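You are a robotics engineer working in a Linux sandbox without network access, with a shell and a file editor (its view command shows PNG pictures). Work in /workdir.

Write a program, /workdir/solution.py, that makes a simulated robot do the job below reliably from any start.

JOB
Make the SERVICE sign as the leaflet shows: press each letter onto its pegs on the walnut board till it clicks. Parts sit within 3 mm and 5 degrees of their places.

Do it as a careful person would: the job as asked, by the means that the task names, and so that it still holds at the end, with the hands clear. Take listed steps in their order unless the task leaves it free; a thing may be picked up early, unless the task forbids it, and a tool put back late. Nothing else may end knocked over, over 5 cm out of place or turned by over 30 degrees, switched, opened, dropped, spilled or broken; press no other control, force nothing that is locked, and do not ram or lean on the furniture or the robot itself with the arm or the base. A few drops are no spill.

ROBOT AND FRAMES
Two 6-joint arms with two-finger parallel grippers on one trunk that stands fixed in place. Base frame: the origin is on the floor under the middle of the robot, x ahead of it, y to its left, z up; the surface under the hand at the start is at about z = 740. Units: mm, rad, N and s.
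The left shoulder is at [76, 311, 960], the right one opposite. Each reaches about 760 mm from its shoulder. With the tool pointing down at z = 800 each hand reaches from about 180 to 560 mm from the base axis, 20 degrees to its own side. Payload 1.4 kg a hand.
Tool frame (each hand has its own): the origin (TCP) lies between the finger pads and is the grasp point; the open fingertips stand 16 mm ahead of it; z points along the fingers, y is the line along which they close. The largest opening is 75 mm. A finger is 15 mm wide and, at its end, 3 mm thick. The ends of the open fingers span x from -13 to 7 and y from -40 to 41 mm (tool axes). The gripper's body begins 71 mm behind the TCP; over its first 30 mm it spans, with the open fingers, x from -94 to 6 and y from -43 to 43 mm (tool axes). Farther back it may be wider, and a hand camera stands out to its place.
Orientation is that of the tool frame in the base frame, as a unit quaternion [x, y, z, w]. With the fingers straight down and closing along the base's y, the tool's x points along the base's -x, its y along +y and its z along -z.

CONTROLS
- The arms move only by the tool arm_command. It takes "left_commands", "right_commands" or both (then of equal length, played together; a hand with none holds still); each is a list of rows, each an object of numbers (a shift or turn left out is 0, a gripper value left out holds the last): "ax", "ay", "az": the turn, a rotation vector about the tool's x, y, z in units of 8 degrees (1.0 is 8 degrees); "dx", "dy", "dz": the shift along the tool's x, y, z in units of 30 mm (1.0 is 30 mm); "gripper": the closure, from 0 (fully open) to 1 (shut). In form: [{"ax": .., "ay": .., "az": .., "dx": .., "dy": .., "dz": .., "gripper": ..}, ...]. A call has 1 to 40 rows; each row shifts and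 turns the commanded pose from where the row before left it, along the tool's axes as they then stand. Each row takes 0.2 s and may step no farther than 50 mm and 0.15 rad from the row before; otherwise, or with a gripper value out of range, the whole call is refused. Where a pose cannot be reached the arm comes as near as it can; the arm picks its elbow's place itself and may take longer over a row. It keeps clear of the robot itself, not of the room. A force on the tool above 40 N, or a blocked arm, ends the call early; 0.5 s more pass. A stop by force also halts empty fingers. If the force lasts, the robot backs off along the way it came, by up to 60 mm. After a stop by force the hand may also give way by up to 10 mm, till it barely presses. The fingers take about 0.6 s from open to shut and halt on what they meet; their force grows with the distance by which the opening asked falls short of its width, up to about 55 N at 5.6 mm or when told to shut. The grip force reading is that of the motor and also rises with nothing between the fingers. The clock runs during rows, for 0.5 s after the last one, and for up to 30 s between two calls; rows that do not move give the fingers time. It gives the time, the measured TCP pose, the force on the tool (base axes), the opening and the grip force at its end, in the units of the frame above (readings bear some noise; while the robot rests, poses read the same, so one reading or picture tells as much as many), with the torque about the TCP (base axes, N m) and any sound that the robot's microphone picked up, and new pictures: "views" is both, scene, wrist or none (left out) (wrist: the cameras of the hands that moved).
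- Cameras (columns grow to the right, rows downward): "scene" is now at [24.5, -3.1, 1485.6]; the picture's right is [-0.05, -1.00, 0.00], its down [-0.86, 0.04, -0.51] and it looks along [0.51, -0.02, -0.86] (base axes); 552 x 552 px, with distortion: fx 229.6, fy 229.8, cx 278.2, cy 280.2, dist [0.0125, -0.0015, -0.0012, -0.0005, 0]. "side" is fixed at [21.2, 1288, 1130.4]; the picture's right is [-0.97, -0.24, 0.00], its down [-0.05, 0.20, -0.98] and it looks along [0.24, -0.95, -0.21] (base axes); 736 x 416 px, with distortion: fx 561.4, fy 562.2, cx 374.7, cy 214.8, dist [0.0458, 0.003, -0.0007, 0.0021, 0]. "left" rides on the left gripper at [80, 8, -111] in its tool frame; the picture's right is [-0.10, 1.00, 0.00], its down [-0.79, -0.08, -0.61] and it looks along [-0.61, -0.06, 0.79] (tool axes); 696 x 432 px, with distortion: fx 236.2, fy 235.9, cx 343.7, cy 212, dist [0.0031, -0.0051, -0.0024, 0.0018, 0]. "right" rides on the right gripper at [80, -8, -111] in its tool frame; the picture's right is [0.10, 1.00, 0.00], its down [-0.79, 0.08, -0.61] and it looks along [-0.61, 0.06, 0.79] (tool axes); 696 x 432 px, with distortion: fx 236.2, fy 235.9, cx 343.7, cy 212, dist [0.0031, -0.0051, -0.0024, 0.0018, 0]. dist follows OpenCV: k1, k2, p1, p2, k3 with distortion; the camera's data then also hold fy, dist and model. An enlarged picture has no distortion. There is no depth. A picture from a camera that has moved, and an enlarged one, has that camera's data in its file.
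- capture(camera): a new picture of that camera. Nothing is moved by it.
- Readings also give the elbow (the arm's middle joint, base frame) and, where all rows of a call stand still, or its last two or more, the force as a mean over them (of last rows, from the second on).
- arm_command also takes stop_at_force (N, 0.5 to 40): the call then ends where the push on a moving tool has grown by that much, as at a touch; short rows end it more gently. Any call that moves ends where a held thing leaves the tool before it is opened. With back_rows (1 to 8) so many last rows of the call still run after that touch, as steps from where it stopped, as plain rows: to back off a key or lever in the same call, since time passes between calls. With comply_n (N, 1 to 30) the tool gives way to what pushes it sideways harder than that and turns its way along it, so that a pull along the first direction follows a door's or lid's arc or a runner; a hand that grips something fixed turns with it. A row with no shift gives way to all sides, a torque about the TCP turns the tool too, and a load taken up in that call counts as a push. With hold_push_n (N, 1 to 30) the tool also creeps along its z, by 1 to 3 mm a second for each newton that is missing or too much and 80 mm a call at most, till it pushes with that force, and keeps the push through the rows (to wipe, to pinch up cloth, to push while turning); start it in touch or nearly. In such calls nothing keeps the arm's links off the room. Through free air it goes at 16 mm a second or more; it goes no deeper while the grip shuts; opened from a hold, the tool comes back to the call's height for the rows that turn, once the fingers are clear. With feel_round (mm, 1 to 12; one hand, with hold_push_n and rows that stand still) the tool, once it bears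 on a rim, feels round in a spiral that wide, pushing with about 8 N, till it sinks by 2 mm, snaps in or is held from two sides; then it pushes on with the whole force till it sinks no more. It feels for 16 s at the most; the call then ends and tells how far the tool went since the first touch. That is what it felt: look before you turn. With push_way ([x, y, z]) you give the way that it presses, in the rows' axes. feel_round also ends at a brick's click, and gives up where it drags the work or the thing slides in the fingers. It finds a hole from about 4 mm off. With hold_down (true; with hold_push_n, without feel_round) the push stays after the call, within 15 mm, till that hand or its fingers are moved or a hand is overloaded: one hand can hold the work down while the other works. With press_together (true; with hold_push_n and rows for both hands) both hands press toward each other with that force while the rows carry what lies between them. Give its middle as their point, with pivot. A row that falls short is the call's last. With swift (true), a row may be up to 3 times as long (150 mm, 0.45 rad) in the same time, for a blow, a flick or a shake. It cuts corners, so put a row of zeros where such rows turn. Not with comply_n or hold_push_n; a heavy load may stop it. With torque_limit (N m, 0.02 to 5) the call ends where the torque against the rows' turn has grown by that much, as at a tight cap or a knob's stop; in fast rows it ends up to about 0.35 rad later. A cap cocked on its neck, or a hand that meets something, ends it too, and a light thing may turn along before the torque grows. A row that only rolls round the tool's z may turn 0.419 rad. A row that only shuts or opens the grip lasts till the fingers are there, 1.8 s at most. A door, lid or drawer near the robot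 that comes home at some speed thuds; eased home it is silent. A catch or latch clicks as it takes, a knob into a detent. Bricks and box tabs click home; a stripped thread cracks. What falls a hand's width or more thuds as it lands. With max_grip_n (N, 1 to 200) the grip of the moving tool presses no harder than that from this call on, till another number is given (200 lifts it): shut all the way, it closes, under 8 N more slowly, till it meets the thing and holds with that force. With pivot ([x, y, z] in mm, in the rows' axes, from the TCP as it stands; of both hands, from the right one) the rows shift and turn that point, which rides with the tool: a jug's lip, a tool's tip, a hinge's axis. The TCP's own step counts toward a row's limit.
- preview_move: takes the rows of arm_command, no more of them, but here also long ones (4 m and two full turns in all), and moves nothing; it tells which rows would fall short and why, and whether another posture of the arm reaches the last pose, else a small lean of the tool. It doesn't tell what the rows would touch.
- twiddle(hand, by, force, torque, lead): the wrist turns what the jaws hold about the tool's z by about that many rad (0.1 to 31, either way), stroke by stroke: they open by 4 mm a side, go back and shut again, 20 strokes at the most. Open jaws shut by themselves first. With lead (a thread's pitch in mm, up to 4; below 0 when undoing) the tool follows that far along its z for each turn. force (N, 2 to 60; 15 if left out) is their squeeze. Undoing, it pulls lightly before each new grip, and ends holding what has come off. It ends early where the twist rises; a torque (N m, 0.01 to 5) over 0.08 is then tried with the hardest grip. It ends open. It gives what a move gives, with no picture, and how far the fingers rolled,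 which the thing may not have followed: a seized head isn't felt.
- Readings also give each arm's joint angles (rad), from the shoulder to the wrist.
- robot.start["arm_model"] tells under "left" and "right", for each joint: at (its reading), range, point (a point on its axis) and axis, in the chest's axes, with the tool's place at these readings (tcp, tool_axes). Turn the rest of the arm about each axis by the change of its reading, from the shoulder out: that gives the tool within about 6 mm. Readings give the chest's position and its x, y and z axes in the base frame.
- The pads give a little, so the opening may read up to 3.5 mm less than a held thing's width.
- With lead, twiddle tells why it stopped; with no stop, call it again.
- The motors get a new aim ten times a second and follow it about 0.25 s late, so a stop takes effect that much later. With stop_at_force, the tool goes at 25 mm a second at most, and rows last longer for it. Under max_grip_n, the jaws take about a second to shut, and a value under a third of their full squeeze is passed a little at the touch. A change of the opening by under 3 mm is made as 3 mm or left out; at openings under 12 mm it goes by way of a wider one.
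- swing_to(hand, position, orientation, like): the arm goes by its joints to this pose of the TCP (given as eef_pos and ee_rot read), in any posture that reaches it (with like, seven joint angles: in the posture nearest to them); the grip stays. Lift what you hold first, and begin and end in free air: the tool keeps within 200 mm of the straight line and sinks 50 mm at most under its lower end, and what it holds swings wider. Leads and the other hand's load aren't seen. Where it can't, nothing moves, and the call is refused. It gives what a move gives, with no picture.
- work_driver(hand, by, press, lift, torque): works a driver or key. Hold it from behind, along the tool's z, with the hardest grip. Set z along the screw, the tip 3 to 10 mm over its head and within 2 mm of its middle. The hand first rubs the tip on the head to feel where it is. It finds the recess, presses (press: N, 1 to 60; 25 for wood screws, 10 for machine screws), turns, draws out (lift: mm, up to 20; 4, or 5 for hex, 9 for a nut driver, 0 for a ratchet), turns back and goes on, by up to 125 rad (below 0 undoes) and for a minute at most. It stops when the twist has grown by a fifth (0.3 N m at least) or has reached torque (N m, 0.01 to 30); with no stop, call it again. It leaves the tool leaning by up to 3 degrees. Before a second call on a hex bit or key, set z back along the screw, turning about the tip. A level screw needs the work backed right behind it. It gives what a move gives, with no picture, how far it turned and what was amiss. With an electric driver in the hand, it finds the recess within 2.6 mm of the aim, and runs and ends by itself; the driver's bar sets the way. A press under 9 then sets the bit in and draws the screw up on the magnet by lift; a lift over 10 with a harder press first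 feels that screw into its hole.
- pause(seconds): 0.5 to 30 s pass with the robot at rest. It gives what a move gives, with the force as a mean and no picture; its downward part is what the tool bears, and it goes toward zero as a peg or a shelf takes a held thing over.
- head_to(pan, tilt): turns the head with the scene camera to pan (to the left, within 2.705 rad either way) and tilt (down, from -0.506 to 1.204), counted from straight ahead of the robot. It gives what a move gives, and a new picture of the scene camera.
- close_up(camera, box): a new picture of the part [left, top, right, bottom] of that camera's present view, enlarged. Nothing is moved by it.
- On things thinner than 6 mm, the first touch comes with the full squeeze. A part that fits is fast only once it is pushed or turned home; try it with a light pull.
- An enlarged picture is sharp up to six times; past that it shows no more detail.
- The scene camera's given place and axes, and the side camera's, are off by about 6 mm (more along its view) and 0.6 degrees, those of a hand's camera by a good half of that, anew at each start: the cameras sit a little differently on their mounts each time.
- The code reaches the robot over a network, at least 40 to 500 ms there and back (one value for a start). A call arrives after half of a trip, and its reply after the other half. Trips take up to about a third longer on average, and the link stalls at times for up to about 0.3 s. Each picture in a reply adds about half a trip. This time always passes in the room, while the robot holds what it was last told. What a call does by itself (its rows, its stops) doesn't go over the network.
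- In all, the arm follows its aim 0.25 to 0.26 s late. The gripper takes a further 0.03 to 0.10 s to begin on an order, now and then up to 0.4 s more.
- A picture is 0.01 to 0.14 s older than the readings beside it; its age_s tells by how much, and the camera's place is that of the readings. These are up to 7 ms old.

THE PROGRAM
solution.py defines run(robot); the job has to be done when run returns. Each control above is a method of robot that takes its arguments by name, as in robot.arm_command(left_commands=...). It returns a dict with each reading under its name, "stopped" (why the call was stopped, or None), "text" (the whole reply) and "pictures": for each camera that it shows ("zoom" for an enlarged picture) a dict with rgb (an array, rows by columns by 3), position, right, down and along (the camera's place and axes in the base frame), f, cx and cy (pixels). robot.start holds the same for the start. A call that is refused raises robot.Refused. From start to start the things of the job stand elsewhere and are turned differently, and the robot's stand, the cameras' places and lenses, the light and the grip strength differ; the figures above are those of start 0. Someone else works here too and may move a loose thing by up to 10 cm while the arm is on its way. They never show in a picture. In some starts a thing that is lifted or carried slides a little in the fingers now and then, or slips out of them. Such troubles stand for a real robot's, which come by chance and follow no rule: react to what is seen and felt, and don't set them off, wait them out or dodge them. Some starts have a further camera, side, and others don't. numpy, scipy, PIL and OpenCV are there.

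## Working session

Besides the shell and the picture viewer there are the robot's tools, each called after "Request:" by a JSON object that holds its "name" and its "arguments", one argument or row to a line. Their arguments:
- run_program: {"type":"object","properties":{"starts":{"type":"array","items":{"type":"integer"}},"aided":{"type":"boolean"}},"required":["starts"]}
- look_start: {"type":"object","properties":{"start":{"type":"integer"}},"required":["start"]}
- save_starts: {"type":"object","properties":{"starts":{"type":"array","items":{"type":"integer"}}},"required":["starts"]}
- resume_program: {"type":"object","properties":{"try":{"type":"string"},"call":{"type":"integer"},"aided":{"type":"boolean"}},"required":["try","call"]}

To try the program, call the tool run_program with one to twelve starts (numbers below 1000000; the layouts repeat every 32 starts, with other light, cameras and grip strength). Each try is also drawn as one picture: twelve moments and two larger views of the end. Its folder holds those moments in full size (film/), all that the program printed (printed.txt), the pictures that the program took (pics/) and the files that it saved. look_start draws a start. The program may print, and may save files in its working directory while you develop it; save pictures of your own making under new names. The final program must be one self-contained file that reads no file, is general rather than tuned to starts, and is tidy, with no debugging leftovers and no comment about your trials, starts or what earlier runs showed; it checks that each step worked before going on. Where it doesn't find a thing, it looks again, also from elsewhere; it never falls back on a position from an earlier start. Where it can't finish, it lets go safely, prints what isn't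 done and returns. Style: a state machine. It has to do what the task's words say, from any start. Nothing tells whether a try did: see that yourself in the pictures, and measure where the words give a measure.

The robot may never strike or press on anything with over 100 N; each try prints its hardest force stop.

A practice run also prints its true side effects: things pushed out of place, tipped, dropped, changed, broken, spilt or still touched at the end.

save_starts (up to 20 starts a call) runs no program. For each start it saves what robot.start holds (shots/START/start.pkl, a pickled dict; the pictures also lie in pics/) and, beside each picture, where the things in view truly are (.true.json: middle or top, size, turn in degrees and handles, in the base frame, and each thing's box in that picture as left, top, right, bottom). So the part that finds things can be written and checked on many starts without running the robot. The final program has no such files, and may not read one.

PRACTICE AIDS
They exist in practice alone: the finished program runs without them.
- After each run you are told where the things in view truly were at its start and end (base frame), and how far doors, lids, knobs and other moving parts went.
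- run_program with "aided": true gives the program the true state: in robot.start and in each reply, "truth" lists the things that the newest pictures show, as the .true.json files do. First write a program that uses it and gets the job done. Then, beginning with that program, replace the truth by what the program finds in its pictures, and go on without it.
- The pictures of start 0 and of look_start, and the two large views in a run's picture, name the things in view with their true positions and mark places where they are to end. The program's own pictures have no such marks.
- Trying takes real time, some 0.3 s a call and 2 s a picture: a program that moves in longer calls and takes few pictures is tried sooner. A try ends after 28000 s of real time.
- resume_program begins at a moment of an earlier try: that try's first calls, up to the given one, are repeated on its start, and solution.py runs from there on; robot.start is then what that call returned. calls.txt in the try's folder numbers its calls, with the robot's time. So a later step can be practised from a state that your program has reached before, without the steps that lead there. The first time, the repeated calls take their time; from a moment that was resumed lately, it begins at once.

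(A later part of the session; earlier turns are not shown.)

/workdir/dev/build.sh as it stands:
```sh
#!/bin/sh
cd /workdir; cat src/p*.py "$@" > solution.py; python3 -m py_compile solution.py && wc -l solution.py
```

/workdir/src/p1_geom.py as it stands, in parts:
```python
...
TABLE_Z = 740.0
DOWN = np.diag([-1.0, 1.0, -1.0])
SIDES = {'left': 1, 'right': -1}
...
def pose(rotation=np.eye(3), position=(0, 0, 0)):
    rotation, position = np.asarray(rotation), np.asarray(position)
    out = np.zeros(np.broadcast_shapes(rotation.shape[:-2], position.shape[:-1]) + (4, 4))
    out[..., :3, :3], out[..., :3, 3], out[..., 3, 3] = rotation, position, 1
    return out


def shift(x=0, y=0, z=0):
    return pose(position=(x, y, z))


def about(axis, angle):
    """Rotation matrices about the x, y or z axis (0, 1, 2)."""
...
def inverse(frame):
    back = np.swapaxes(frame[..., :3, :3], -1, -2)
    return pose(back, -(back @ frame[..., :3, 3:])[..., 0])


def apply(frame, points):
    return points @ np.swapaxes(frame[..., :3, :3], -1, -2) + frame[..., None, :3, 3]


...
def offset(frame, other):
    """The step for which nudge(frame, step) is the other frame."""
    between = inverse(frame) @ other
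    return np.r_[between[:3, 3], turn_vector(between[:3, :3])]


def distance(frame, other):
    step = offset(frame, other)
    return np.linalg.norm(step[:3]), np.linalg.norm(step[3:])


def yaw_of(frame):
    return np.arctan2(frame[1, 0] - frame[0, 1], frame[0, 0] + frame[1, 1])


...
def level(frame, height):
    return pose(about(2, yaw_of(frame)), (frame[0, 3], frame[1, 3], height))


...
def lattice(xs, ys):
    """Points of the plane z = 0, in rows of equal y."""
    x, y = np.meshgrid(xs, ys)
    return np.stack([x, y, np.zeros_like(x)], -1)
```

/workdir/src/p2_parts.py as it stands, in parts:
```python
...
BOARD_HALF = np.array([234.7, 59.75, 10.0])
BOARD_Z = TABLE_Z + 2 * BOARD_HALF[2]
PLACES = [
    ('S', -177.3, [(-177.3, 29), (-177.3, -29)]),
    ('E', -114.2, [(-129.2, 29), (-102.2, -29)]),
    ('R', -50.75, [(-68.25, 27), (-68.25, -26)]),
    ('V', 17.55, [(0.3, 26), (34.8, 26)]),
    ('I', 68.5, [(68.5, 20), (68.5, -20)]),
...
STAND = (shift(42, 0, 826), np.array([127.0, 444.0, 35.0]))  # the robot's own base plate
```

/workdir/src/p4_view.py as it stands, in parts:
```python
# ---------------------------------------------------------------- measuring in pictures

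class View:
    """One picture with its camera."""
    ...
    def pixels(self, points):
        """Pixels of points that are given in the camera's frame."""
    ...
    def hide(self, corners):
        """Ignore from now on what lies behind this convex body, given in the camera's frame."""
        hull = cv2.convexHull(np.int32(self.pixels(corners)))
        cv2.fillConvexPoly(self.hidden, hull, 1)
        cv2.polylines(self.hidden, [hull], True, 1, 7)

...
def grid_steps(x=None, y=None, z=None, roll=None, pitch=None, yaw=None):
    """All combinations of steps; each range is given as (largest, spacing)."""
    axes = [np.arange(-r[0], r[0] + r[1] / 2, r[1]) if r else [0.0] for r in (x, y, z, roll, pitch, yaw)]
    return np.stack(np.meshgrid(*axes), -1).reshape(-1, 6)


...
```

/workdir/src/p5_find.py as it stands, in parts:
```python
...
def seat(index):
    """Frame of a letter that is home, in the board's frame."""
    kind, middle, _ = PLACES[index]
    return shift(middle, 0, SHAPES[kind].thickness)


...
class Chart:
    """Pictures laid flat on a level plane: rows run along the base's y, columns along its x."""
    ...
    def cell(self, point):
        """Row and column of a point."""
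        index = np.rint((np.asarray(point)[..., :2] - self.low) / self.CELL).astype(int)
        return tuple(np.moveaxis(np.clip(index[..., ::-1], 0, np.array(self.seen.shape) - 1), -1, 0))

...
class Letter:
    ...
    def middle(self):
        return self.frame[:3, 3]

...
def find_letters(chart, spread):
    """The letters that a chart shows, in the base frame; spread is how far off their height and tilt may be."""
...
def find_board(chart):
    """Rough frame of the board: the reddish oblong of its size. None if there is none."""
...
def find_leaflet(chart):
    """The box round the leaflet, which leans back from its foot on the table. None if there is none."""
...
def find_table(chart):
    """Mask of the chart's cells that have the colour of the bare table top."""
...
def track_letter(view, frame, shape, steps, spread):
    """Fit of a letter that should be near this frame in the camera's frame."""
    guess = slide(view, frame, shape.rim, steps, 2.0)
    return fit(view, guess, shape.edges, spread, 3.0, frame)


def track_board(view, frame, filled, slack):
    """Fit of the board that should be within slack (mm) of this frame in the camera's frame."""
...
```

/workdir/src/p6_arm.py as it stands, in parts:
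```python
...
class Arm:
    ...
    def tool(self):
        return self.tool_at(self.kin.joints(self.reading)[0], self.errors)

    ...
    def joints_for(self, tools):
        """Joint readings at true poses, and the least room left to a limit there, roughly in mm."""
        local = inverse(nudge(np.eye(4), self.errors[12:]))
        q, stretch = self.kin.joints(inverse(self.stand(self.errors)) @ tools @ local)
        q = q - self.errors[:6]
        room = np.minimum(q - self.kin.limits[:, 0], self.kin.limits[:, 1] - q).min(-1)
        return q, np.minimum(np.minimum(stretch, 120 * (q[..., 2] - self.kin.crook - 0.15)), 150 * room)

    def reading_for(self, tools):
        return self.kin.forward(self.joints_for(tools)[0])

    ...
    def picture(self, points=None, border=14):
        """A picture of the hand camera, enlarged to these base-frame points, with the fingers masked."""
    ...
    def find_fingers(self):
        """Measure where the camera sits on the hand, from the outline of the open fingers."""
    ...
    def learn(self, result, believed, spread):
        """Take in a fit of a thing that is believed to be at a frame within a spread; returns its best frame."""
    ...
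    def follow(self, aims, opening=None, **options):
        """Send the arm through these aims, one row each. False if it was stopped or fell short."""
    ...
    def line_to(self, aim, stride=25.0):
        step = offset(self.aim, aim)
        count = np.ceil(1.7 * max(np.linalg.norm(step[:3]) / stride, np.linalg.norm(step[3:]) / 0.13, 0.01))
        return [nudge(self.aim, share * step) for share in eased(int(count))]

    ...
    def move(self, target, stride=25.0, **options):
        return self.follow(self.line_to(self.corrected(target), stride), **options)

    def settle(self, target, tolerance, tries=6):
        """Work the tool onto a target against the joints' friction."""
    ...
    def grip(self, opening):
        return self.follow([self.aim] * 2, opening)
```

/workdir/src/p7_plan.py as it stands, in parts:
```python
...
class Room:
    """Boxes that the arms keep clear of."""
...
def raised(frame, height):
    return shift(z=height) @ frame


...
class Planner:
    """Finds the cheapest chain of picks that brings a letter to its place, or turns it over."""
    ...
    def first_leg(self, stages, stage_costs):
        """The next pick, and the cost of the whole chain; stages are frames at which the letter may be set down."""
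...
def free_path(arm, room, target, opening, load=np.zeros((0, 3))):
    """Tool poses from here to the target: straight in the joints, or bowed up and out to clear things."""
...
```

View /workdir/view/a.png

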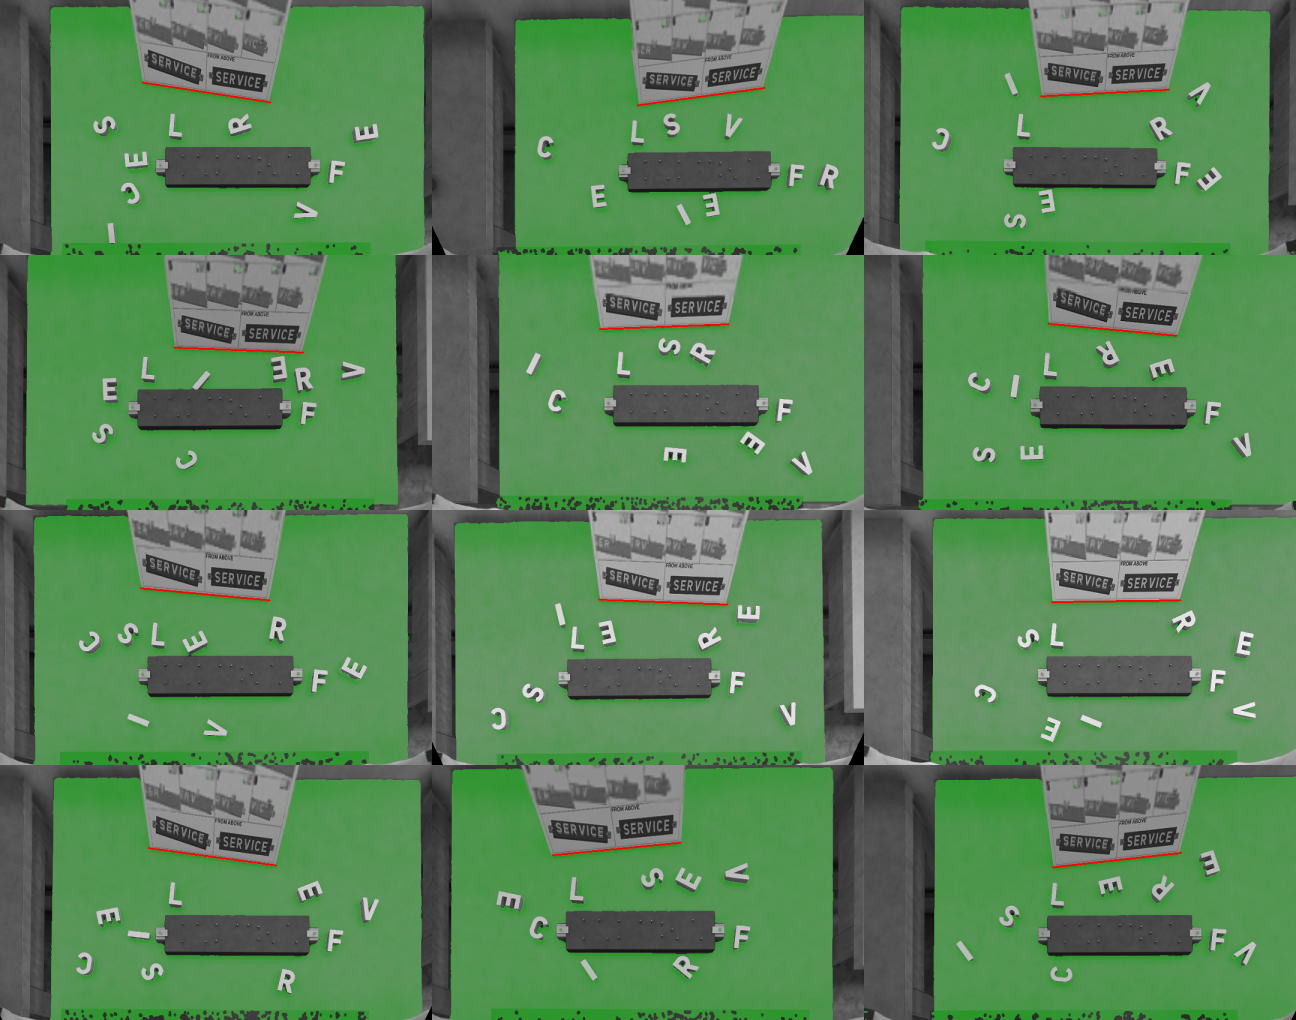

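```bash
cd /workdir; cat > src/p8_job.py <<'E'
# ---------------------------------------------------------------- the job

def note(*a):
    pass


class Job:
    """The state machine. Each state does one step, checks it and returns the next state."""
    FLAT = np.r_[1e3, 1e3, 0.3, 0.003, 0.003, 10]

    def __init__(self, robot):
        self.robot = robot
        self.arms = [Arm(robot, side) for side in SIDES]
        self.board = self.scene_mount = self.spots = None
        self.fixtures, self.letters, self.filled = [STAND], [], []
        self.place = self.letter = self.leg = self.held = None
        self.calibrated = False

    # -- what the states share

    @property
    def arm(self):
        return self.leg.hold.arm

    def home_of(self, index):
        return self.board @ seat(index)

    def room(self, without=None):
        letters = [letter for letter in self.letters if letter is not without]
        letters += [Letter(PLACES[i][0], self.home_of(i)) for i in self.filled]
        return Room(self.fixtures + [letter.box for letter in letters])

    def travel(self, arm, target, opening=None):
        """Move a hand through free air, with the letter if it holds one. False if it did not get there."""
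        carrying = self.held is not None and arm is self.arm
        load = apply(self.held, self.letter.shape.corners) if carrying else np.zeros((0, 3))
        room = self.room(self.letter if carrying else None)
        path, spare = free_path(arm, room, target, opening or arm.opening, load)
        note('travel', arm.side, target[:3, 3], len(path), round(spare, 1))
        return arm.follow(arm.reading_for(path), opening) and arm.settle(target, 4, 2)

    def park(self, arms):
        for arm in arms:
            if distance(arm.tool, arm.home)[0] > 40:
                self.travel(arm, arm.home, OPEN)

    def sight_board(self, arm, view, slack):
        """Measure the board in a hand camera's picture, which tells where that hand truly is."""
        result = track_board(view, inverse(view.pose) @ self.board, self.filled, slack)
        note('board', round(result.share, 2), offset(self.board, view.pose @ result.frame) * DEG)
        if result.share < 0.5:
            return False
        arm.learn(result, self.board, np.r_[[0.05] * 3, [1e-4] * 3])
        view.pose = arm.tool @ arm.mount
        return True

    def sight_letter(self, arm, letter):
        """Measure a letter that lies about where it is believed to. False if it is not there."""
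        view = arm.picture(apply(letter.frame, letter.shape.corners), 24)
        steps = grid_steps((12, 1.5), (12, 1.5), yaw=(0.15, 0.03))
        result = track_letter(view, inverse(view.pose) @ letter.frame, letter.shape, steps, (20, 20, 4, 0.02, 0.02, 0.3))
        likeness = STENCILS.likeness(view, result.frame, letter.kind)
        note('letter', letter.kind, round(result.share, 2), round(likeness, 2), offset(letter.frame, view.pose @ result.frame) * DEG)
        if result.share < 0.65 or likeness < 0.6:
            return None
        flat = level(view.pose @ result.frame, TABLE_Z + letter.shape.thickness)
        letter.frame = level(arm.learn(result, flat, self.FLAT), flat[2, 3])
        view.pose = arm.tool @ arm.mount
        return view

    def sight_held(self, view):
        """Measure how the letter sits in the fingers. False if it is not seen there."""
        arm, shape = self.arm, self.letter.shape
        expected = inverse(arm.mount) @ self.held
        steps = grid_steps((4, 1), (4, 1), (4, 2), yaw=(0.06, 0.03))
        result = track_letter(view, expected, shape, steps, (5, 5, 5, 0.1, 0.1, 0.1))
        note('held', round(result.share, 2), offset(expected, result.frame) * DEG)
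        if result.share < 0.6:
            return False
        self.held = arm.mount @ result.frame
        view.hide(apply(result.frame, shape.corners))
        return True

    # -- states

    def survey(self):
        self.park(self.arms)
        whole = View(self.robot.head_to(pan=0.0, tilt=1.05)['pictures']['scene'])
        corners = whole.pixels(apply(inverse(whole.pose), lattice([170, 830], [-660, 660]).reshape(-1, 3) + (0, 0, TABLE_Z)))
        low, high = corners.min(0), corners.max(0)
        size = max(high[1] - low[1], (high[0] - low[0] + 80) / 3)
        views = [whole]
        for left in np.linspace(low[0], high[0] - size, 3):
            top = (low[1] + high[1] - size) / 2
            box = np.clip([left, top, left + size, top + size], 0, np.tile(whole.size, 2))
            views.append(View(self.robot.close_up(camera='scene', box=box.astype(int).tolist())['pictures']['zoom']))
        area = (150, -720), (1000, 720)
        if self.board is None:
            rough = find_board(Chart(views, *area, BOARD_Z))
            view = views[2]
            result = track_board(view, inverse(view.pose) @ rough, [], 24)
            seen = view.pose @ result.frame
            upright = view.pose.copy()
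            upright[:3, :3] = level(seen, 0)[:3, :3] @ result.frame[:3, :3].T
            ray = (upright @ result.frame)[:3, 3] - upright[:3, 3]
            upright[:3, 3] += ray * (BOARD_Z - upright[2, 3] - ray[2]) / ray[2]
            self.scene_mount = inverse(view.pose) @ upright
            self.board = level(upright @ result.frame, BOARD_Z)
            self.fixtures.append((self.board @ shift(z=-BOARD_HALF[2]), BOARD_HALF))
            self.fixtures += [(self.board @ shift(end * (BOARD_HALF[0] + 12)), np.array([24, 22, 9])) for end in (-1, 1)]
        for view in views:
            view.pose = view.pose @ self.scene_mount
        found = find_letters(Chart(views, *area, TABLE_Z + 19), (8, 8, 1.5, 0.01, 0.01, 0.2))
        self.letters = [Letter(one.kind, level(one.frame, TABLE_Z + one.shape.thickness)) for one in found]
        self.letters = [one for one in self.letters if (np.abs(apply(inverse(self.board), one.middle[None])[0, :2]) > BOARD_HALF[:2]).any()]
        chart = Chart(views, *area, TABLE_Z)
        if self.spots is None:
            leaflet = find_leaflet(chart)
            self.fixtures += [leaflet] if leaflet else []
        bare = np.uint8(find_table(chart))
        for letter in self.letters:
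            cv2.circle(bare, tuple(int(v) for v in chart.cell(letter.middle)[::-1]), int(66 / chart.CELL), 1, -1)
        grid = lattice(np.arange(250, 660, 30.0), np.arange(-570, 571, 30.0)).reshape(-1, 3)
        self.spots = grid[cv2.distanceTransform(bare, cv2.DIST_L2, 5)[chart.cell(grid)] * chart.CELL > 60]
        note('survey', self.board[:3, 3], [(one.kind, one.middle[:2].round().tolist()) for one in self.letters])
        return self.choose if self.calibrated else self.calibrate

    def calibrate(self):
        """Let each hand look at its fingers and, from three sides, at the board."""
        for arm in self.arms:
            side = SIDES[arm.side]
            slack = 30
            for x, y, heading, pitch in ((340, 230, -15, 0), (330, 90, 30, 15), (420, 170, -70, 5)):
                lean = about(2, radians(side * heading)) @ about(1, -radians(pitch)) @ DOWN
                target = pose(lean, (self.board[0, 3] - 435 + x, side * y, BOARD_Z + 110))
                if arm.joints_for(target)[1] < 5 or not self.travel(arm, target, OPEN):
                    continue
                if slack == 30:
                    note('fingers', arm.find_fingers(), arm.mount[:3, 3])
                if self.sight_board(arm, arm.picture(), slack):
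                    slack = 12
            note('errors', np.degrees(arm.errors[:6]), arm.errors[6:9], np.degrees(arm.errors[9:12]))
            self.park([arm])
        self.calibrated = True
        return self.choose

    def stages(self, letter):
        """Frames at which the letter could be set down, and a cost for each."""
        spots = self.spots + (0, 0, TABLE_Z + letter.shape.thickness)
        gaps = self.room(letter).gaps(spots - (0, 0, 5))
        spots, gaps = spots[gaps > 56], gaps[gaps > 56]
        far = np.linalg.norm(spots - (letter.middle + self.home_of(self.place)[:3, 3]) / 2, axis=1)
        costs = 0.5 * np.exp((56 - gaps) / 20) + far / 2500 + 0.4 * np.exp((250 - spots[:, 0]) / 30)
        yaws = radians(np.arange(0, 360, 22.5))
        return pose(about(2, yaws), spots[:, None]).reshape(-1, 4, 4), np.repeat(costs, len(yaws))

    def choose(self):
        open_places = [i for i in range(len(PLACES)) if i not in self.filled]
        if not open_places:
            return self.finish
        self.place = open_places[0]
        plans = []
        for letter in self.letters:
            if letter.kind[-1] == PLACES[self.place][0]:
                goal = None if letter.kind == 'lying I' else self.home_of(self.place)
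                plans.append((*Planner(self.arms, self.room(letter), letter, goal).first_leg(*self.stages(letter)), letter))
        self.leg, cost, self.letter = min(plans, key=lambda plan: plan[1])
        hold = self.leg.hold
        note('PLAN', self.letter.kind, self.letter.middle[:2], round(cost, 2), hold.arm.side, hold.grip.degrees, hold.flipped, hold.pitch,
             None if self.leg.stage is None else (self.leg.stage[:2, 3], round(np.degrees(yaw_of(self.leg.stage)))))
        return self.approach

    def approach(self):
        arm, letter, hold = self.arm, self.letter, self.leg.hold
        self.park([other for other in self.arms if other is not arm])
        self.travel(arm, raised(letter.frame @ hold.tool, HOVER), OPEN)
        if not self.sight_letter(arm, letter):
            return self.finish
        return self.grasp

    def grasp(self):
        arm, letter, hold = self.arm, self.letter, self.leg.hold
        target = letter.frame @ hold.tool
        above = raised(target, letter.shape.thickness - FLOOR + 5)
        arm.move(above, opening=hold.grip.opening)
        arm.settle(above, 1.2)
        arm.move(target, 6)
        arm.settle(target, 1.2, 3)
        note('down', offset(target, arm.tool) * DEG)
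        arm.grip(0)
        note('shut', arm.opening, arm.reply[arm.side + '_grasp_force'], offset(target, arm.tool) * DEG)
        self.held = hold.tool_held = inverse(arm.tool) @ letter.frame
        self.held[1, 3] = inverse(hold.tool)[1, 3]
        arm.move(raised(target, HOVER))
        return self.align if self.leg.stage is None else self.set_down

    def set_down(self):
        arm, letter, hold, stage = self.arm, self.letter, self.leg.hold, self.leg.stage
        self.travel(arm, raised(stage @ hold.tool, HOVER))
        self.sight_held(arm.picture(apply(arm.tool @ self.held, letter.shape.corners)))
        target = stage @ hold.tool
        target = raised(target, TABLE_Z - apply(target @ self.held, letter.shape.corners)[:, 2].min())
        arm.move(raised(target, 5))
        arm.move(target, 4)
        arm.settle(target, 1.2, 2)
        letter.frame = level(arm.tool @ self.held, stage[2, 3])
        arm.grip(hold.grip.opening)
        self.held = None
        arm.move(raised(target, HOVER))
        return self.choose

    def align(self):
        return self.finish

    def finish(self):
        return None


def run(robot):
    state = Job(robot).survey
    while state:
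        state = state()
E
cat > dev/t_log.py <<'E'

import pickle, time, traceback
DEG=np.r_[1,1,1,57.3,57.3,57.3]
np.set_printoptions(precision=2,suppress=True,linewidth=200)
NC=[0]; T0=[0]
def note(*a): print(f'[{NC[0]} {T0[0]:.0f}s]',*a)
class Spy:
    def __init__(s,r): s.r=r; s.start=r.start; s.Refused=r.Refused; s.log=[]
    def __getattr__(s,n):
        def f(**k):
            out=getattr(s.r,n)(**k); NC[0]+=1; T0[0]=out.get('t',T0[0])
            s.log.append((NC[0],n,k,{a:b for a,b in out.items() if a!='pictures'},{c:{a:b for a,b in p.items() if a!='rgb'} for c,p in out.get('pictures',{}).items()}))
            if n=='arm_command':
                extra=[l for l in out['text'].split('\n') if not l.startswith(('left_','right_','t:','chest','head'))]
                if out['stopped'] or any(l.strip() for l in extra): note('   >>',out['stopped'],extra)
            return out
        return f
def run(robot):
    spy=Spy(robot); job=JOB(spy); state=job.survey
    try:
        while state: state=state()
    except Exception: print(traceback.format_exc())
    pickle.dump(spy.log,open('log.pkl','wb'))
    print('\n'*40)
JOB=Job
E
cat > dev/t_x1.py <<'E'
class JOB(Job):
    def look(self):
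        arm,letter=self.arm,self.letter; home=self.home_of(self.place)
        pts=np.vstack([apply(home,letter.shape.corners),apply(self.board,np.array([(PLACES[self.place][1]+a,b,0) for a in (-75,75) for b in (-60,60)]))])
        view=arm.picture(pts,6)
        a=self.sight_held(view); b=self.sight_board(arm,view,6)
        note('  letter vs home',offset(home,arm.tool@self.held)*DEG)
    def align(self):
        arm,letter,hold=self.arm,self.letter,self.leg.hold; home=self.home_of(self.place)
        st=lambda tag:note(tag,offset(home,arm.tool@self.held)*DEG,'aim',offset(arm.reading,arm.aim)[:3],'F',arm.reply[arm.side+'_contact_force'],arm.opening)
        self.travel(arm,raised(home@inverse(self.held),30))
        self.look()
        for h in (12,10):
            T=raised(home@inverse(self.held),h)
            for k in range(5):
                arm.move(T); st('s')
                if distance(arm.tool,T)[0]<.4: break
            self.look()
        for h in (8,6,4,2,0):
            arm.move(raised(home@inverse(self.held),h)); st(f'h{h}')
        self.look()
        for k in range(6):
            arm.follow([raised(arm.aim,-2)]); st('p')
        self.look()
        arm.move(raised(arm.tool,0)); 
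        arm.grip(hold.grip.width+8); self.held0=self.held; self.held=None
        arm.follow(arm.line_to(raised(arm.reading,45)))
        self.filled.append(self.place); self.letters.remove(letter)
        view=arm.picture(apply(self.board,np.array([(PLACES[self.place][1]+a,b,c) for a in (-75,75) for b in (-60,60) for c in (0,20)])),6)
        self.filled.pop(); r=track_letter(view,inverse(view.pose)@home,letter.shape,grid_steps((4,1),(4,1),(8,2)),(5,5,5,.1,.1,.1)); view.hide(apply(r.frame,letter.shape.corners)); self.sight_board(arm,view,6); self.filled.append(self.place)
        note('SEATED?',r.share,offset(home,view.pose@r.frame)*DEG)
        return self.choose if self.place<3 else self.finish
E
dev/build.sh dev/t_log.py dev/t_x1.py
```

```text
1308 solution.py
```

Request:
{"name": "run_program", "arguments": {
  "starts": [9]
}}

```text
start 9: the program ran to its end; ended at 197 s after 149 calls; force stops 0; side effects: none; picture: runs/013_start9/film.png
truly, at the start (base frame, mm): letter s middle [308.0, 207.0, 749.0], turned -164.0 degrees; letter e middle [490.0, 352.0, 749.0], turned -168.0 degrees; letter r middle [280.0, -234.0, 749.0], turned -103.0 degrees; letter v middle [517.0, -503.0, 749.0], turned -99.0 degrees; letter i middle [432.0, 254.0, 747.0], turned -15.0 degrees; letter c middle [334.0, 430.0, 749.0], turned 82.0 degrees; letter e middle [577.0, -309.0, 749.0], turned -158.0 degrees; letter f middle [412.0, -392.0, 749.0], turned -96.0 degrees; letter l middle [565.0, 130.0, 749.0], turned -95.0 degrees
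truly, at the end (base frame, mm): letter s middle [432.0, 108.0, 773.0], turned 89.0 degrees; letter e middle [432.0, 44.0, 773.0], turned -90.0 degrees; letter r middle [432.0, -19.0, 773.0], turned -90.0 degrees; letter v middle [517.0, -503.0, 749.0], turned -99.0 degrees; letter i middle [432.0, 254.0, 747.0], turned -15.0 degrees; letter c middle [334.0, 430.0, 749.0], turned 82.0 degrees; letter e middle [577.0, -309.0, 749.0], turned -158.0 degrees; letter f middle [412.0, -392.0, 749.0], turned -96.0 degrees
0.19 -0.14  1.33 -0.19  0.01 -0.07] aim [0.15 1.29 0.28] F [-1.1, 0.4, -0.9] 46.4
[135 182s]    >> None ["right joints allow a turn about the tool's z of: [1.396, -2.618]"]
[135 182s] h0 [ 0.21  0.35  0.23 -0.19  0.01 -0.07] aim [0.53 1.52 0.45] F [-1.1, -0.3, -0.2] 46.4
[136 182s] held 1.0 [-0.01  0.03 -0.04 -0.05  0.12  0.06]
[136 182s] board 0.82 [ 0.15 -0.22 -0.66 -0.05  0.04  0.01]
[136 182s]   letter vs home [ 0.05  0.58  0.8  -0.2   0.1  -0.02]
[137 183s]    >> None ["right joints allow a turn about the tool's z of: [1.396, -2.618]"]
[137 183s] p [-0.44  0.6   1.01 -0.31  0.09  0.09] aim [0.78 0.97 2.62] F [0.8, 0.4, 0.9] 46.4
[138 184s]    >> None ["right joints allow a turn about the tool's z of: [1.396, -2.618]"]
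[138 184s] p [-0.25  0.79  0.59 -0.2   0.1  -0.02] aim [1.16 1.13 4.19] F [-1.7, -1.0, 2.0] 46.4
[139 185s]    >> None ["right joints allow a turn about the tool's z of: [1.396, -2.618]"]
[139 185s] p [-0.43  0.8   0.79 -0.2   0.09  0.09] aim [1.42 0.87 6.37] F [-0.3, -0.9, 1.6] 46.4
[140 186s]    >> None ["right joints allow a turn about the tool's z of: [1.396, -2.618]"]
[140 186s] p [-0.43  0.69  0.49 -0.2   0.09  0.09] aim [1.51 0.82 8.07] F [0.0, -0.6, 1.9] 46.4
[141 186s]    >> None ["right joints allow a turn about the tool's z of: [1.396, -2.618]"]
[141 186s] p [-0.22  0.69  0.29 -0.2   0.09  0.09] aim [1.71 0.97 9.87] F [-1.8, -0.5, 3.7] 46.4
[142 187s]    >> None ["right joints allow a turn about the tool's z of: [1.396, -2.618]"]
[142 187s] p [-0.24  0.79  0.19 -0.2   0.1  -0.02] aim [ 2.03  0.92 11.74] F [-1.0, -1.5, 5.1] 46.4
[143 187s] held 0.99 [ 0.   -0.01 -0.02  0.01 -0.05 -0.02]
[143 187s] board 0.81 [ 0.06 -0.12 -0.49 -0.04 -0.04 -0.03]
[143 187s]   letter vs home [-0.29  0.86  0.69 -0.15  0.09 -0.01]
[144 188s]    >> None ["right joints allow a turn about the tool's z of: [1.396, -2.618]"]
[145 190s]    >> None ["right joints allow a turn about the tool's z of: [1.396, -2.618]"]
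[146 191s]    >> None ["right joints allow a turn about the tool's z of: [1.396, -2.618]"]
[147 191s] board 0.69 [ 0.65  0.9   1.78 -0.99 -0.15  0.15]
[147 191s] SEATED? 0.9920634920634921 [-0.14  0.27  0.35  1.19 -0.39 -0.17]
[147 191s] PLAN V [ 523.54 -503.52] 1.47 right 14.7 True 20 None
[147 191s] travel right [ 545.51 -491.11  815.09] 21 13.7
[148 197s]    >> None ["right joints allow a turn about the tool's z of: [2.618, -1.571]"]
[149 197s] letter V 0.42 0.9 [11.86 -8.35 12.41 -6.47 -0.2   0.62]
```

```bash
cd /workdir; grep -v "None \[\"\(right\|left\) joints allow[^\"]*\"\]$" runs/013_start9/printed.txt | grep -v '^$' | cut -c1-210
```

```text
[0 0s] travel left [120.  520.  999.9] 18 90.7
[1 4s] travel right [ 120.  -520.   999.9] 22 90.7
[6 10s] survey [442.17 -71.14 760.  ] [('C', [346.0, 428.0]), ('lying I', [443.0, 252.0]), ('S', [319.0, 205.0]), ('V', [524.0, -504.0]), ('L', [576.0, 128.0]), ('R', [288.0, -234.0]), ('E', [585.0, -310.0]), (
[6 10s] travel left [347.17 230.   870.  ] 21 85.0
[8 17s] fingers True [  78.85    6.92 -113.27]
[9 17s] board 0.77 [ 0.67 -6.31  3.4  -0.94 -0.73  1.28]
[9 17s] travel left [337.17  90.   870.  ] 12 84.0
[11 21s] board 0.96 [ 4.3   0.25  3.    0.07 -0.82  0.09]
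[11 21s] travel left [427.17 170.   870.  ] 24 74.5
[13 26s] board 0.6 [-1.51  0.87  2.21  0.02 -0.5  -0.07]
[13 26s] errors [-0.28  0.06  0.19 -0.47 -0.99  1.06] [ 8.69 -1.07 -0.57] [ 0.12 -0.22 -0.03]
[13 26s] travel left [120.  520.  999.9] 33 75.7
[14 34s] travel right [ 347.17 -230.    870.  ] 21 85.8
[16 39s] fingers True [  82.75  -10.56 -116.01]
[17 39s] board 0.8 [ -5.28 -11.3    1.93   0.01   0.51   1.58]
[17 39s] travel right [337.17 -90.   870.  ] 12 84.0
[19 43s] board 0.91 [-4.24 -1.41  2.6   0.1   0.79  0.01]
[19 43s] travel right [ 427.17 -170.    870.  ] 24 80.8
[21 49s] board 0.81 [ 1.15  0.82 -0.11 -0.3   0.18 -0.21]
[21 49s] errors [-0.55  0.01  0.49  0.02  0.4   0.85] [ 7.89  2.31 -0.55] [-0.19 -0.27 -0.06]
[21 49s] travel right [ 120.  -520.   999.9] 33 84.2
[22 56s] PLAN S [318.56 205.42] 1.15 left 32 False -12 None
[22 56s] travel left [321.09 192.72 814.75] 27 29.8
[24 62s] letter S 0.95 0.98 [-1.88  0.59 -2.18  0.86  0.2   0.18]
[28 68s] down [-0.05  0.2   0.84 -0.35  0.04  0.2 ]
[29 69s] shut 45.5 57.5 [-0.72  0.37  0.29 -0.22 -0.36 -0.15]
[30 71s] travel left [429.61 106.87 809.31] 25 2.3
[32 76s] held 0.95 [-0.04 -0.01  0.47  0.15  0.06  0.32]
[32 76s] board 0.75 [ 1.52 -2.39  3.13  0.49 -0.41 -0.1 ]
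[32 76s]   letter vs home [-2.76  1.21 28.03 -0.88  0.37  0.73]
[33 78s] s [ 1.4   1.52 14.04  0.3  -0.05  0.06] aim [-0.41 -0.09  1.49] F [-0.4, 0.4, -0.8] 45.5
[34 78s] s [-0.1   0.2  11.26  0.3  -0.03 -0.05] aim [-0.46 -0.1   0.63] F [0.6, 0.1, 0.1] 45.5
[35 79s] s [-0.9  -1.28 10.39 -0.3   0.38  0.01] aim [ 0.41  1.37 -0.76] F [-2.1, 1.1, 0.4] 45.5
[36 80s] s [-0.59 -0.29 10.47 -0.32  0.02 -0.05] aim [ 0.58  2.06 -2.18] F [1.3, 0.0, -1.1] 45.5
[37 81s] s [ 0.74 -0.59 11.28  0.07 -0.09 -0.19] aim [ 1.58  1.79 -2.74] F [0.9, -0.7, -0.5] 45.5
[38 81s] held 0.95 [-0.05  0.02  0.17 -0.   -0.12  0.02]
[38 81s] board 0.82 [-0.15  0.81  0.62  0.31  0.03  0.2 ]
[38 81s]   letter vs home [ 0.85 -0.65 10.78 -0.18 -0.21 -0.37]
[39 82s] s [-0.12  0.05 10.82 -0.09 -0.09 -0.11] aim [ 1.3   1.89 -1.94] F [0.5, 0.9, -0.8] 45.5
[40 83s] s [ 0.08  0.25 10.83 -0.05 -0.2  -0.12] aim [ 0.96  1.7  -1.14] F [-0.1, 0.2, -1.1] 45.5
[41 84s] s [-0.11  0.95 11.39  0.15 -0.06  0.25] aim [-0.11  1.2   0.02] F [1.4, -0.8, -0.5] 45.5
[42 85s] s [ 1.69  0.47 10.72  0.3  -0.14  0.23] aim [ 0.35 -0.53  0.74] F [0.4, -0.6, 0.1] 45.5
[43 86s] s [ 0.8   0.36 10.11  0.21  0.13 -0.21] aim [ 0.46 -1.35  0.79] F [0.7, -0.1, -0.7] 45.5
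[44 86s] held 0.95 [-0.02  0.   -0.05 -0.04  0.05 -0.05]
[44 86s] board 0.79 [-0.6   0.04 -0.77 -0.01  0.07 -0.04]
[44 86s]   letter vs home [ 1.33  0.2  10.6   0.18  0.1  -0.23]
[45 87s] h8 [-0.01 -0.21  8.69  0.1  -0.05 -0.13] aim [ 0.49 -1.22  1.46] F [-0.1, -0.5, -0.6] 45.5
[46 88s] h6 [-0.12  0.39  7.39  0.1  -0.05 -0.13] aim [-0.19 -1.36  2.72] F [-0.2, 0.5, 0.3] 45.5
[47 88s] h4 [-0.36 -0.18  1.94 -0.16  0.47 -0.04] aim [ 0.16 -0.92  0.75] F [-0.2, -0.4, 1.0] 45.5
[48 89s] h2 [-0.69  1.11  2.36 -0.09  0.24  0.05] aim [-1.19 -0.96  0.87] F [0.3, -0.5, 0.3] 45.5
[49 90s] h0 [-0.19  1.01  2.2   0.05  0.16  0.04] aim [-2.55 -1.38  2.82] F [-0.1, -0.9, 2.9] 45.5
[50 90s] held 0.95 [-0.   -0.02  0.02  0.   -0.    0.05]
[50 90s] board 0.74 [-0.36  0.86  0.26  0.03 -0.14  0.16]
[50 90s]   letter vs home [ 0.19  0.62  2.37  0.03  0.26 -0.07]
[51 91s] p [-0.21  0.82  2.2   0.14  0.29 -0.07] aim [-3.28 -1.19  4.51] F [-0.9, -0.5, 3.2] 45.5
[52 92s] p [-0.31  0.91  2.06  0.33  0.47 -0.07] aim [-3.8  -1.18  6.24] F [-2.3, -0.6, 5.5] 45.5
[53 93s] p [-0.11  0.72  2.06  0.33  0.47 -0.07] aim [-3.92 -1.28  8.25] F [-1.2, -0.6, 3.9] 45.5
[54 94s] p [-0.31  0.51  1.59  0.44  0.5  -0.07] aim [-4.18 -1.03  9.73] F [-1.9, -0.3, 5.9] 45.5
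[55 94s] p [-0.25  0.41  1.43  0.56  0.52  0.07] aim [-4.43 -1.11 11.51] F [-3.1, -0.5, 8.1] 45.5
[56 95s] p [-0.55  0.51  1.2   0.78  0.59  0.07] aim [-5.06 -0.96 13.11] F [-4.8, 0.1, 8.8] 45.5
[57 95s] held 0.96 [-0.    0.02  0.01 -0.02 -0.2  -0.07]
[57 95s] board 0.76 [-0.69  0.23 -1.31 -0.08  0.08  0.06]
[57 95s]   letter vs home [ 0.1   0.47  2.22  0.82  0.3  -0.07]
[61 99s] board 0.83 [ 0.39  0.03  1.32  0.04  0.09 -0.03]
[61 99s] SEATED? 0.9042553191489362 [-0.25  0.04  2.67  0.45 -0.25 -0.43]
[61 99s] PLAN E [502.19 349.99] 1.01 left 0 True 0 None
[61 99s] travel left [503.58 353.2  814.  ] 17 13.8
[63 104s] letter E 1.0 0.9 [ 0.51 -3.36 -1.33  0.07  0.08  0.16]
[74 115s] down [ 0.69  0.49 -0.31 -0.02 -0.11 -0.16]
[75 116s] shut 39.4 58.4 [-0.02  0.45  0.09 -0.02 -0.11  0.17]
[76 117s] travel left [439.89  45.08 808.91] 19 0.1
[78 122s] held 0.99 [ 0.15  0.04 -5.42  0.67 -0.04 -0.23]
[78 122s] board 0.84 [ 0.89 -0.91  3.34  0.16 -0.09 -0.34]
[78 122s]   letter vs home [-1.89  2.31 22.18  0.74  0.01  0.01]
[79 123s] s [-1.27  0.09 12.21 -0.29  0.11  0.01] aim [ 2.11 -2.42  1.02] F [0.2, 0.9, 0.0] 39.2
[80 124s] s [-0.16 -0.6  12.3  -0.29  0.11  0.01] aim [ 1.53 -2.58  1.33] F [-0.7, 0.7, -0.1] 39.2
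[81 125s] s [-0.2  -0.48  8.24  0.06  0.12  0.01] aim [ 1.16 -2.77 -2.47] F [0.1, 0.0, -0.4] 39.2
[82 125s] s [-0.39 -1.31  9.21 -0.17  0.11  0.01] aim [ 0.   -3.15 -5.28] F [-0.3, 0.0, -0.4] 39.2
[83 126s] s [ 0.97  1.38 14.23  0.17  0.    0.01] aim [ 1.25 -2.15 -3.04] F [-0.9, 0.7, -0.2] 39.2
[84 126s] held 0.92 [-0.01 -0.03 -0.01 -0.13  0.06  0.05]
[84 126s] board 0.83 [-0.04 -0.3   0.32 -0.03 -0.04  0.03]
[84 126s]   letter vs home [ 1.02  1.68 13.99  0.07  0.1   0.03]
[85 128s] s [-0.81  0.41  9.99 -0.04 -0.13  0.15] aim [ 1.69 -2.99 -3.  ] F [2.9, -2.2, -0.6] 39.2
[86 128s] s [ 0.29 -1.8   8.87 -0.16 -0.02  0.03] aim [-0.06 -2.74 -4.17] F [1.5, -1.5, -0.5] 39.2
[87 129s] s [-0.2   0.33 10.6   0.07 -0.13  0.15] aim [ 0.26 -2.94 -3.57] F [-0.5, 0.3, -1.5] 39.2
[88 130s] s [ 0.7   0.26 10.4   0.18 -0.02  0.03] aim [ 0.45 -2.23 -3.19] F [-0.1, 0.3, -0.1] 39.2
[89 131s] s [ 1.24  1.59 13.21  0.3  -0.13 -0.08] aim [ 1.88 -0.97  0.02] F [0.4, 0.6, -1.0] 39.2
[90 131s] held 0.96 [ 0.02  0.03 -0.02  0.05 -0.14 -0.07]
[90 131s] board 0.83 [-0.05  0.39  0.16  0.04 -0.09  0.01]
[90 131s]   letter vs home [ 1.35  1.28 13.2   0.32 -0.19 -0.17]
[91 132s] h8 [ 0.49  0.23  9.59  0.09 -0.08 -0.05] aim [ 2.05 -0.47  1.61] F [0.6, 0.5, -0.5] 39.2
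[92 133s] h6 [ 0.16  0.03  6.21  0.2  -0.08 -0.05] aim [ 2.07 -0.32  1.8 ] F [-0.4, -0.2, -0.7] 39.2
[93 134s] h4 [ 0.02 -0.31  3.89 -0.15  0.15 -0.06] aim [ 1.77 -0.29  1.71] F [-1.7, 0.8, 0.1] 39.2
[94 134s] h2 [ 0.41  0.03  1.92  0.2   0.04 -0.05] aim [1.78 0.12 1.6 ] F [0.7, -1.0, -0.6] 39.2
[95 135s] h0 [ 0.01  0.52  0.83  0.2  -0.08 -0.05] aim [2.28 0.14 2.42] F [0.9, -0.9, -1.2] 39.2
[96 135s] held 0.99 [-0.01  0.    0.02 -0.01  0.14  0.07]
[96 135s] board 0.59 [-0.64  1.06  0.36 -0.9  -0.45  0.21]
[96 135s]   letter vs home [ 0.79 -0.42  1.44  1.    0.49 -0.19]
[97 136s] p [ 0.57 -0.43  0.44  0.88  0.6  -0.19] aim [ 2.25 -0.06  3.43] F [0.0, 0.5, 1.2] 39.2
[98 137s] p [ 0.57 -0.32  0.34  0.88  0.6  -0.08] aim [ 2.3  -0.03  5.33] F [-0.4, 0.3, 0.9] 39.2
[99 138s] p [ 0.48 -0.02  0.25  1.    0.49 -0.07] aim [ 2.57 -0.09  7.23] F [1.6, -0.1, 3.1] 39.2
[100 139s] p [ 0.78 -0.32 -0.05  1.    0.49 -0.19] aim [2.23 0.22 8.92] F [-0.1, 0.8, 2.7] 39.2
[101 140s] p [ 0.57 -0.22  0.05  1.    0.49 -0.07] aim [ 2.29  0.05 11.03] F [-1.4, 2.0, 3.5] 39.2
[102 140s] p [ 0.88 -0.32 -0.06  1.    0.49 -0.19] aim [ 2.14  0.36 12.92] F [-0.2, 0.3, 3.4] 39.2
[103 140s] held 0.99 [ 0.01 -0.04  0.05 -0.01 -0.12 -0.05]
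[103 140s] board 0.59 [-0.    0.02 -0.7  -0.06  0.09 -0.01]
[103 140s]   letter vs home [ 0.87 -0.41  0.51  1.05  0.29 -0.22]
[107 145s] board 0.78 [-0.21  0.93  1.11 -0.35  0.36  0.25]
[107 145s] SEATED? 1.0 [ 0.42 -0.18  0.07  1.19 -0.25 -0.24]
[107 145s] PLAN R [ 288.42 -234.19] 1.05 right 0 True 10 None
[107 145s] travel left [120.  520.  999.9] 35 18.7
[108 153s] travel right [ 297.76 -235.58  814.8 ] 18 30.9
[110 157s] letter R 1.0 0.96 [ 0.16 -0.03 -3.47  0.57 -0.89  0.18]
[114 162s] down [ 0.63 -0.63  0.79  0.14  0.21  0.15]
[115 164s] shut 46.4 58.3 [ 0.45 -1.01  0.2  -0.03 -0.11  0.05]
[116 165s] travel right [451.43 -19.64 809.52] 13 9.2
[118 169s] held 0.99 [ 0.07 -1.33 -0.94  3.47  0.29 -0.07]
[118 169s] board 0.85 [-3.06 -1.74  1.9  -0.29  1.33  0.22]
[118 169s]   letter vs home [ 5.01 -1.22 25.57  3.88 -0.86 -0.21]
[119 170s] s [-1.45 -0.26 11.09  0.2  -0.41  0.04] aim [-1.99  1.35 -1.14] F [-0.7, -0.7, -0.1] 46.4
[120 171s] s [-2.    0.75 12.8  -0.03 -0.06 -0.06] aim [-1.14 -0.63 -0.43] F [-1.4, -1.0, -0.9] 46.4
[121 172s] s [ 0.72  1.29 11.65 -0.03 -0.17 -0.06] aim [ 0.1   0.13 -0.92] F [0.9, 1.1, -0.7] 46.4
[122 172s] s [ 1.46 -0.94  9.53 -0.37 -0.41  0.04] aim [-1.1   1.56 -3.35] F [1.3, 1.4, -0.4] 46.4
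[123 173s] s [ 0.94 -1.44  9.51 -0.26 -0.06 -0.06] aim [-2.8   2.49 -5.73] F [-0.4, 1.1, -1.3] 46.4
[124 173s] held 0.97 [ 0.04 -0.02  0.14  0.15 -0.11 -0.05]
[124 173s] board 0.87 [ 0.95  0.8  -0.34  0.09  0.21 -0.16]
[124 173s]   letter vs home [-0.06 -2.36  9.8  -0.19 -0.37  0.06]
[125 174s] s [-1.36 -2.45 10.07 -0.19 -0.02  0.08] aim [-5.21  1.1  -5.44] F [-2.6, -1.2, -0.8] 46.4
[126 175s] s [-0.3   2.06 12.27  0.38  0.33 -0.02] aim [-2.95  0.83 -3.31] F [2.4, 0.8, -0.2] 46.4
[127 176s] s [-0.4   1.66 11.99  0.27  0.22 -0.03] aim [-1.08  0.46 -1.48] F [2.6, 2.4, -0.9] 46.4
[128 177s] s [ 1.02 -0.19  9.9  -0.19  0.1  -0.03] aim [-1.26  1.5  -1.58] F [-1.7, -0.9, -0.1] 46.4
[129 178s] s [-0.85  0.16 10.39  0.27 -0.02  0.08] aim [-1.07  0.62 -1.18] F [2.1, 1.0, -0.5] 46.4
[130 178s] held 0.97 [-0.02 -0.01  0.01 -0.02  0.    0.  ]
[130 178s] board 0.85 [-1.   -0.55  0.38  0.12 -0.16  0.13]
[130 178s]   letter vs home [ 0.15  0.85 10.16  0.15  0.13 -0.07]
[131 179s] h8 [ 0.46  0.33  9.01 -0.08  0.13 -0.07] aim [-0.63  1.1  -0.22] F [-1.0, -0.2, 0.0] 46.4
[132 180s] h6 [-0.4   0.53  6.86  0.15  0.12 -0.07] aim [0.   0.73 0.59] F [-1.3, -0.9, -0.1] 46.4
[133 180s] h4 [ 0.34  0.28  4.38  0.15  0.24 -0.06] aim [0.34 1.09 0.96] F [1.4, 0.3, -0.4] 46.4
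[134 181s] h2 [ 0.19 -0.14  1.33 -0.19  0.01 -0.07] aim [0.15 1.29 0.28] F [-1.1, 0.4, -0.9] 46.4
[135 182s] h0 [ 0.21  0.35  0.23 -0.19  0.01 -0.07] aim [0.53 1.52 0.45] F [-1.1, -0.3, -0.2] 46.4
[136 182s] held 1.0 [-0.01  0.03 -0.04 -0.05  0.12  0.06]
[136 182s] board 0.82 [ 0.15 -0.22 -0.66 -0.05  0.04  0.01]
[136 182s]   letter vs home [ 0.05  0.58  0.8  -0.2   0.1  -0.02]
[137 183s] p [-0.44  0.6   1.01 -0.31  0.09  0.09] aim [0.78 0.97 2.62] F [0.8, 0.4, 0.9] 46.4
[138 184s] p [-0.25  0.79  0.59 -0.2   0.1  -0.02] aim [1.16 1.13 4.19] F [-1.7, -1.0, 2.0] 46.4
[139 185s] p [-0.43  0.8   0.79 -0.2   0.09  0.09] aim [1.42 0.87 6.37] F [-0.3, -0.9, 1.6] 46.4
[140 186s] p [-0.43  0.69  0.49 -0.2   0.09  0.09] aim [1.51 0.82 8.07] F [0.0, -0.6, 1.9] 46.4
[141 186s] p [-0.22  0.69  0.29 -0.2   0.09  0.09] aim [1.71 0.97 9.87] F [-1.8, -0.5, 3.7] 46.4
[142 187s] p [-0.24  0.79  0.19 -0.2   0.1  -0.02] aim [ 2.03  0.92 11.74] F [-1.0, -1.5, 5.1] 46.4
[143 187s] held 0.99 [ 0.   -0.01 -0.02  0.01 -0.05 -0.02]
[143 187s] board 0.81 [ 0.06 -0.12 -0.49 -0.04 -0.04 -0.03]
[143 187s]   letter vs home [-0.29  0.86  0.69 -0.15  0.09 -0.01]
[147 191s] board 0.69 [ 0.65  0.9   1.78 -0.99 -0.15  0.15]
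[147 191s] SEATED? 0.9920634920634921 [-0.14  0.27  0.35  1.19 -0.39 -0.17]
[147 191s] PLAN V [ 523.54 -503.52] 1.47 right 14.7 True 20 None
[147 191s] travel right [ 545.51 -491.11  815.09] 21 13.7
[149 197s] letter V 0.42 0.9 [11.86 -8.35 12.41 -6.47 -0.2   0.62]
```

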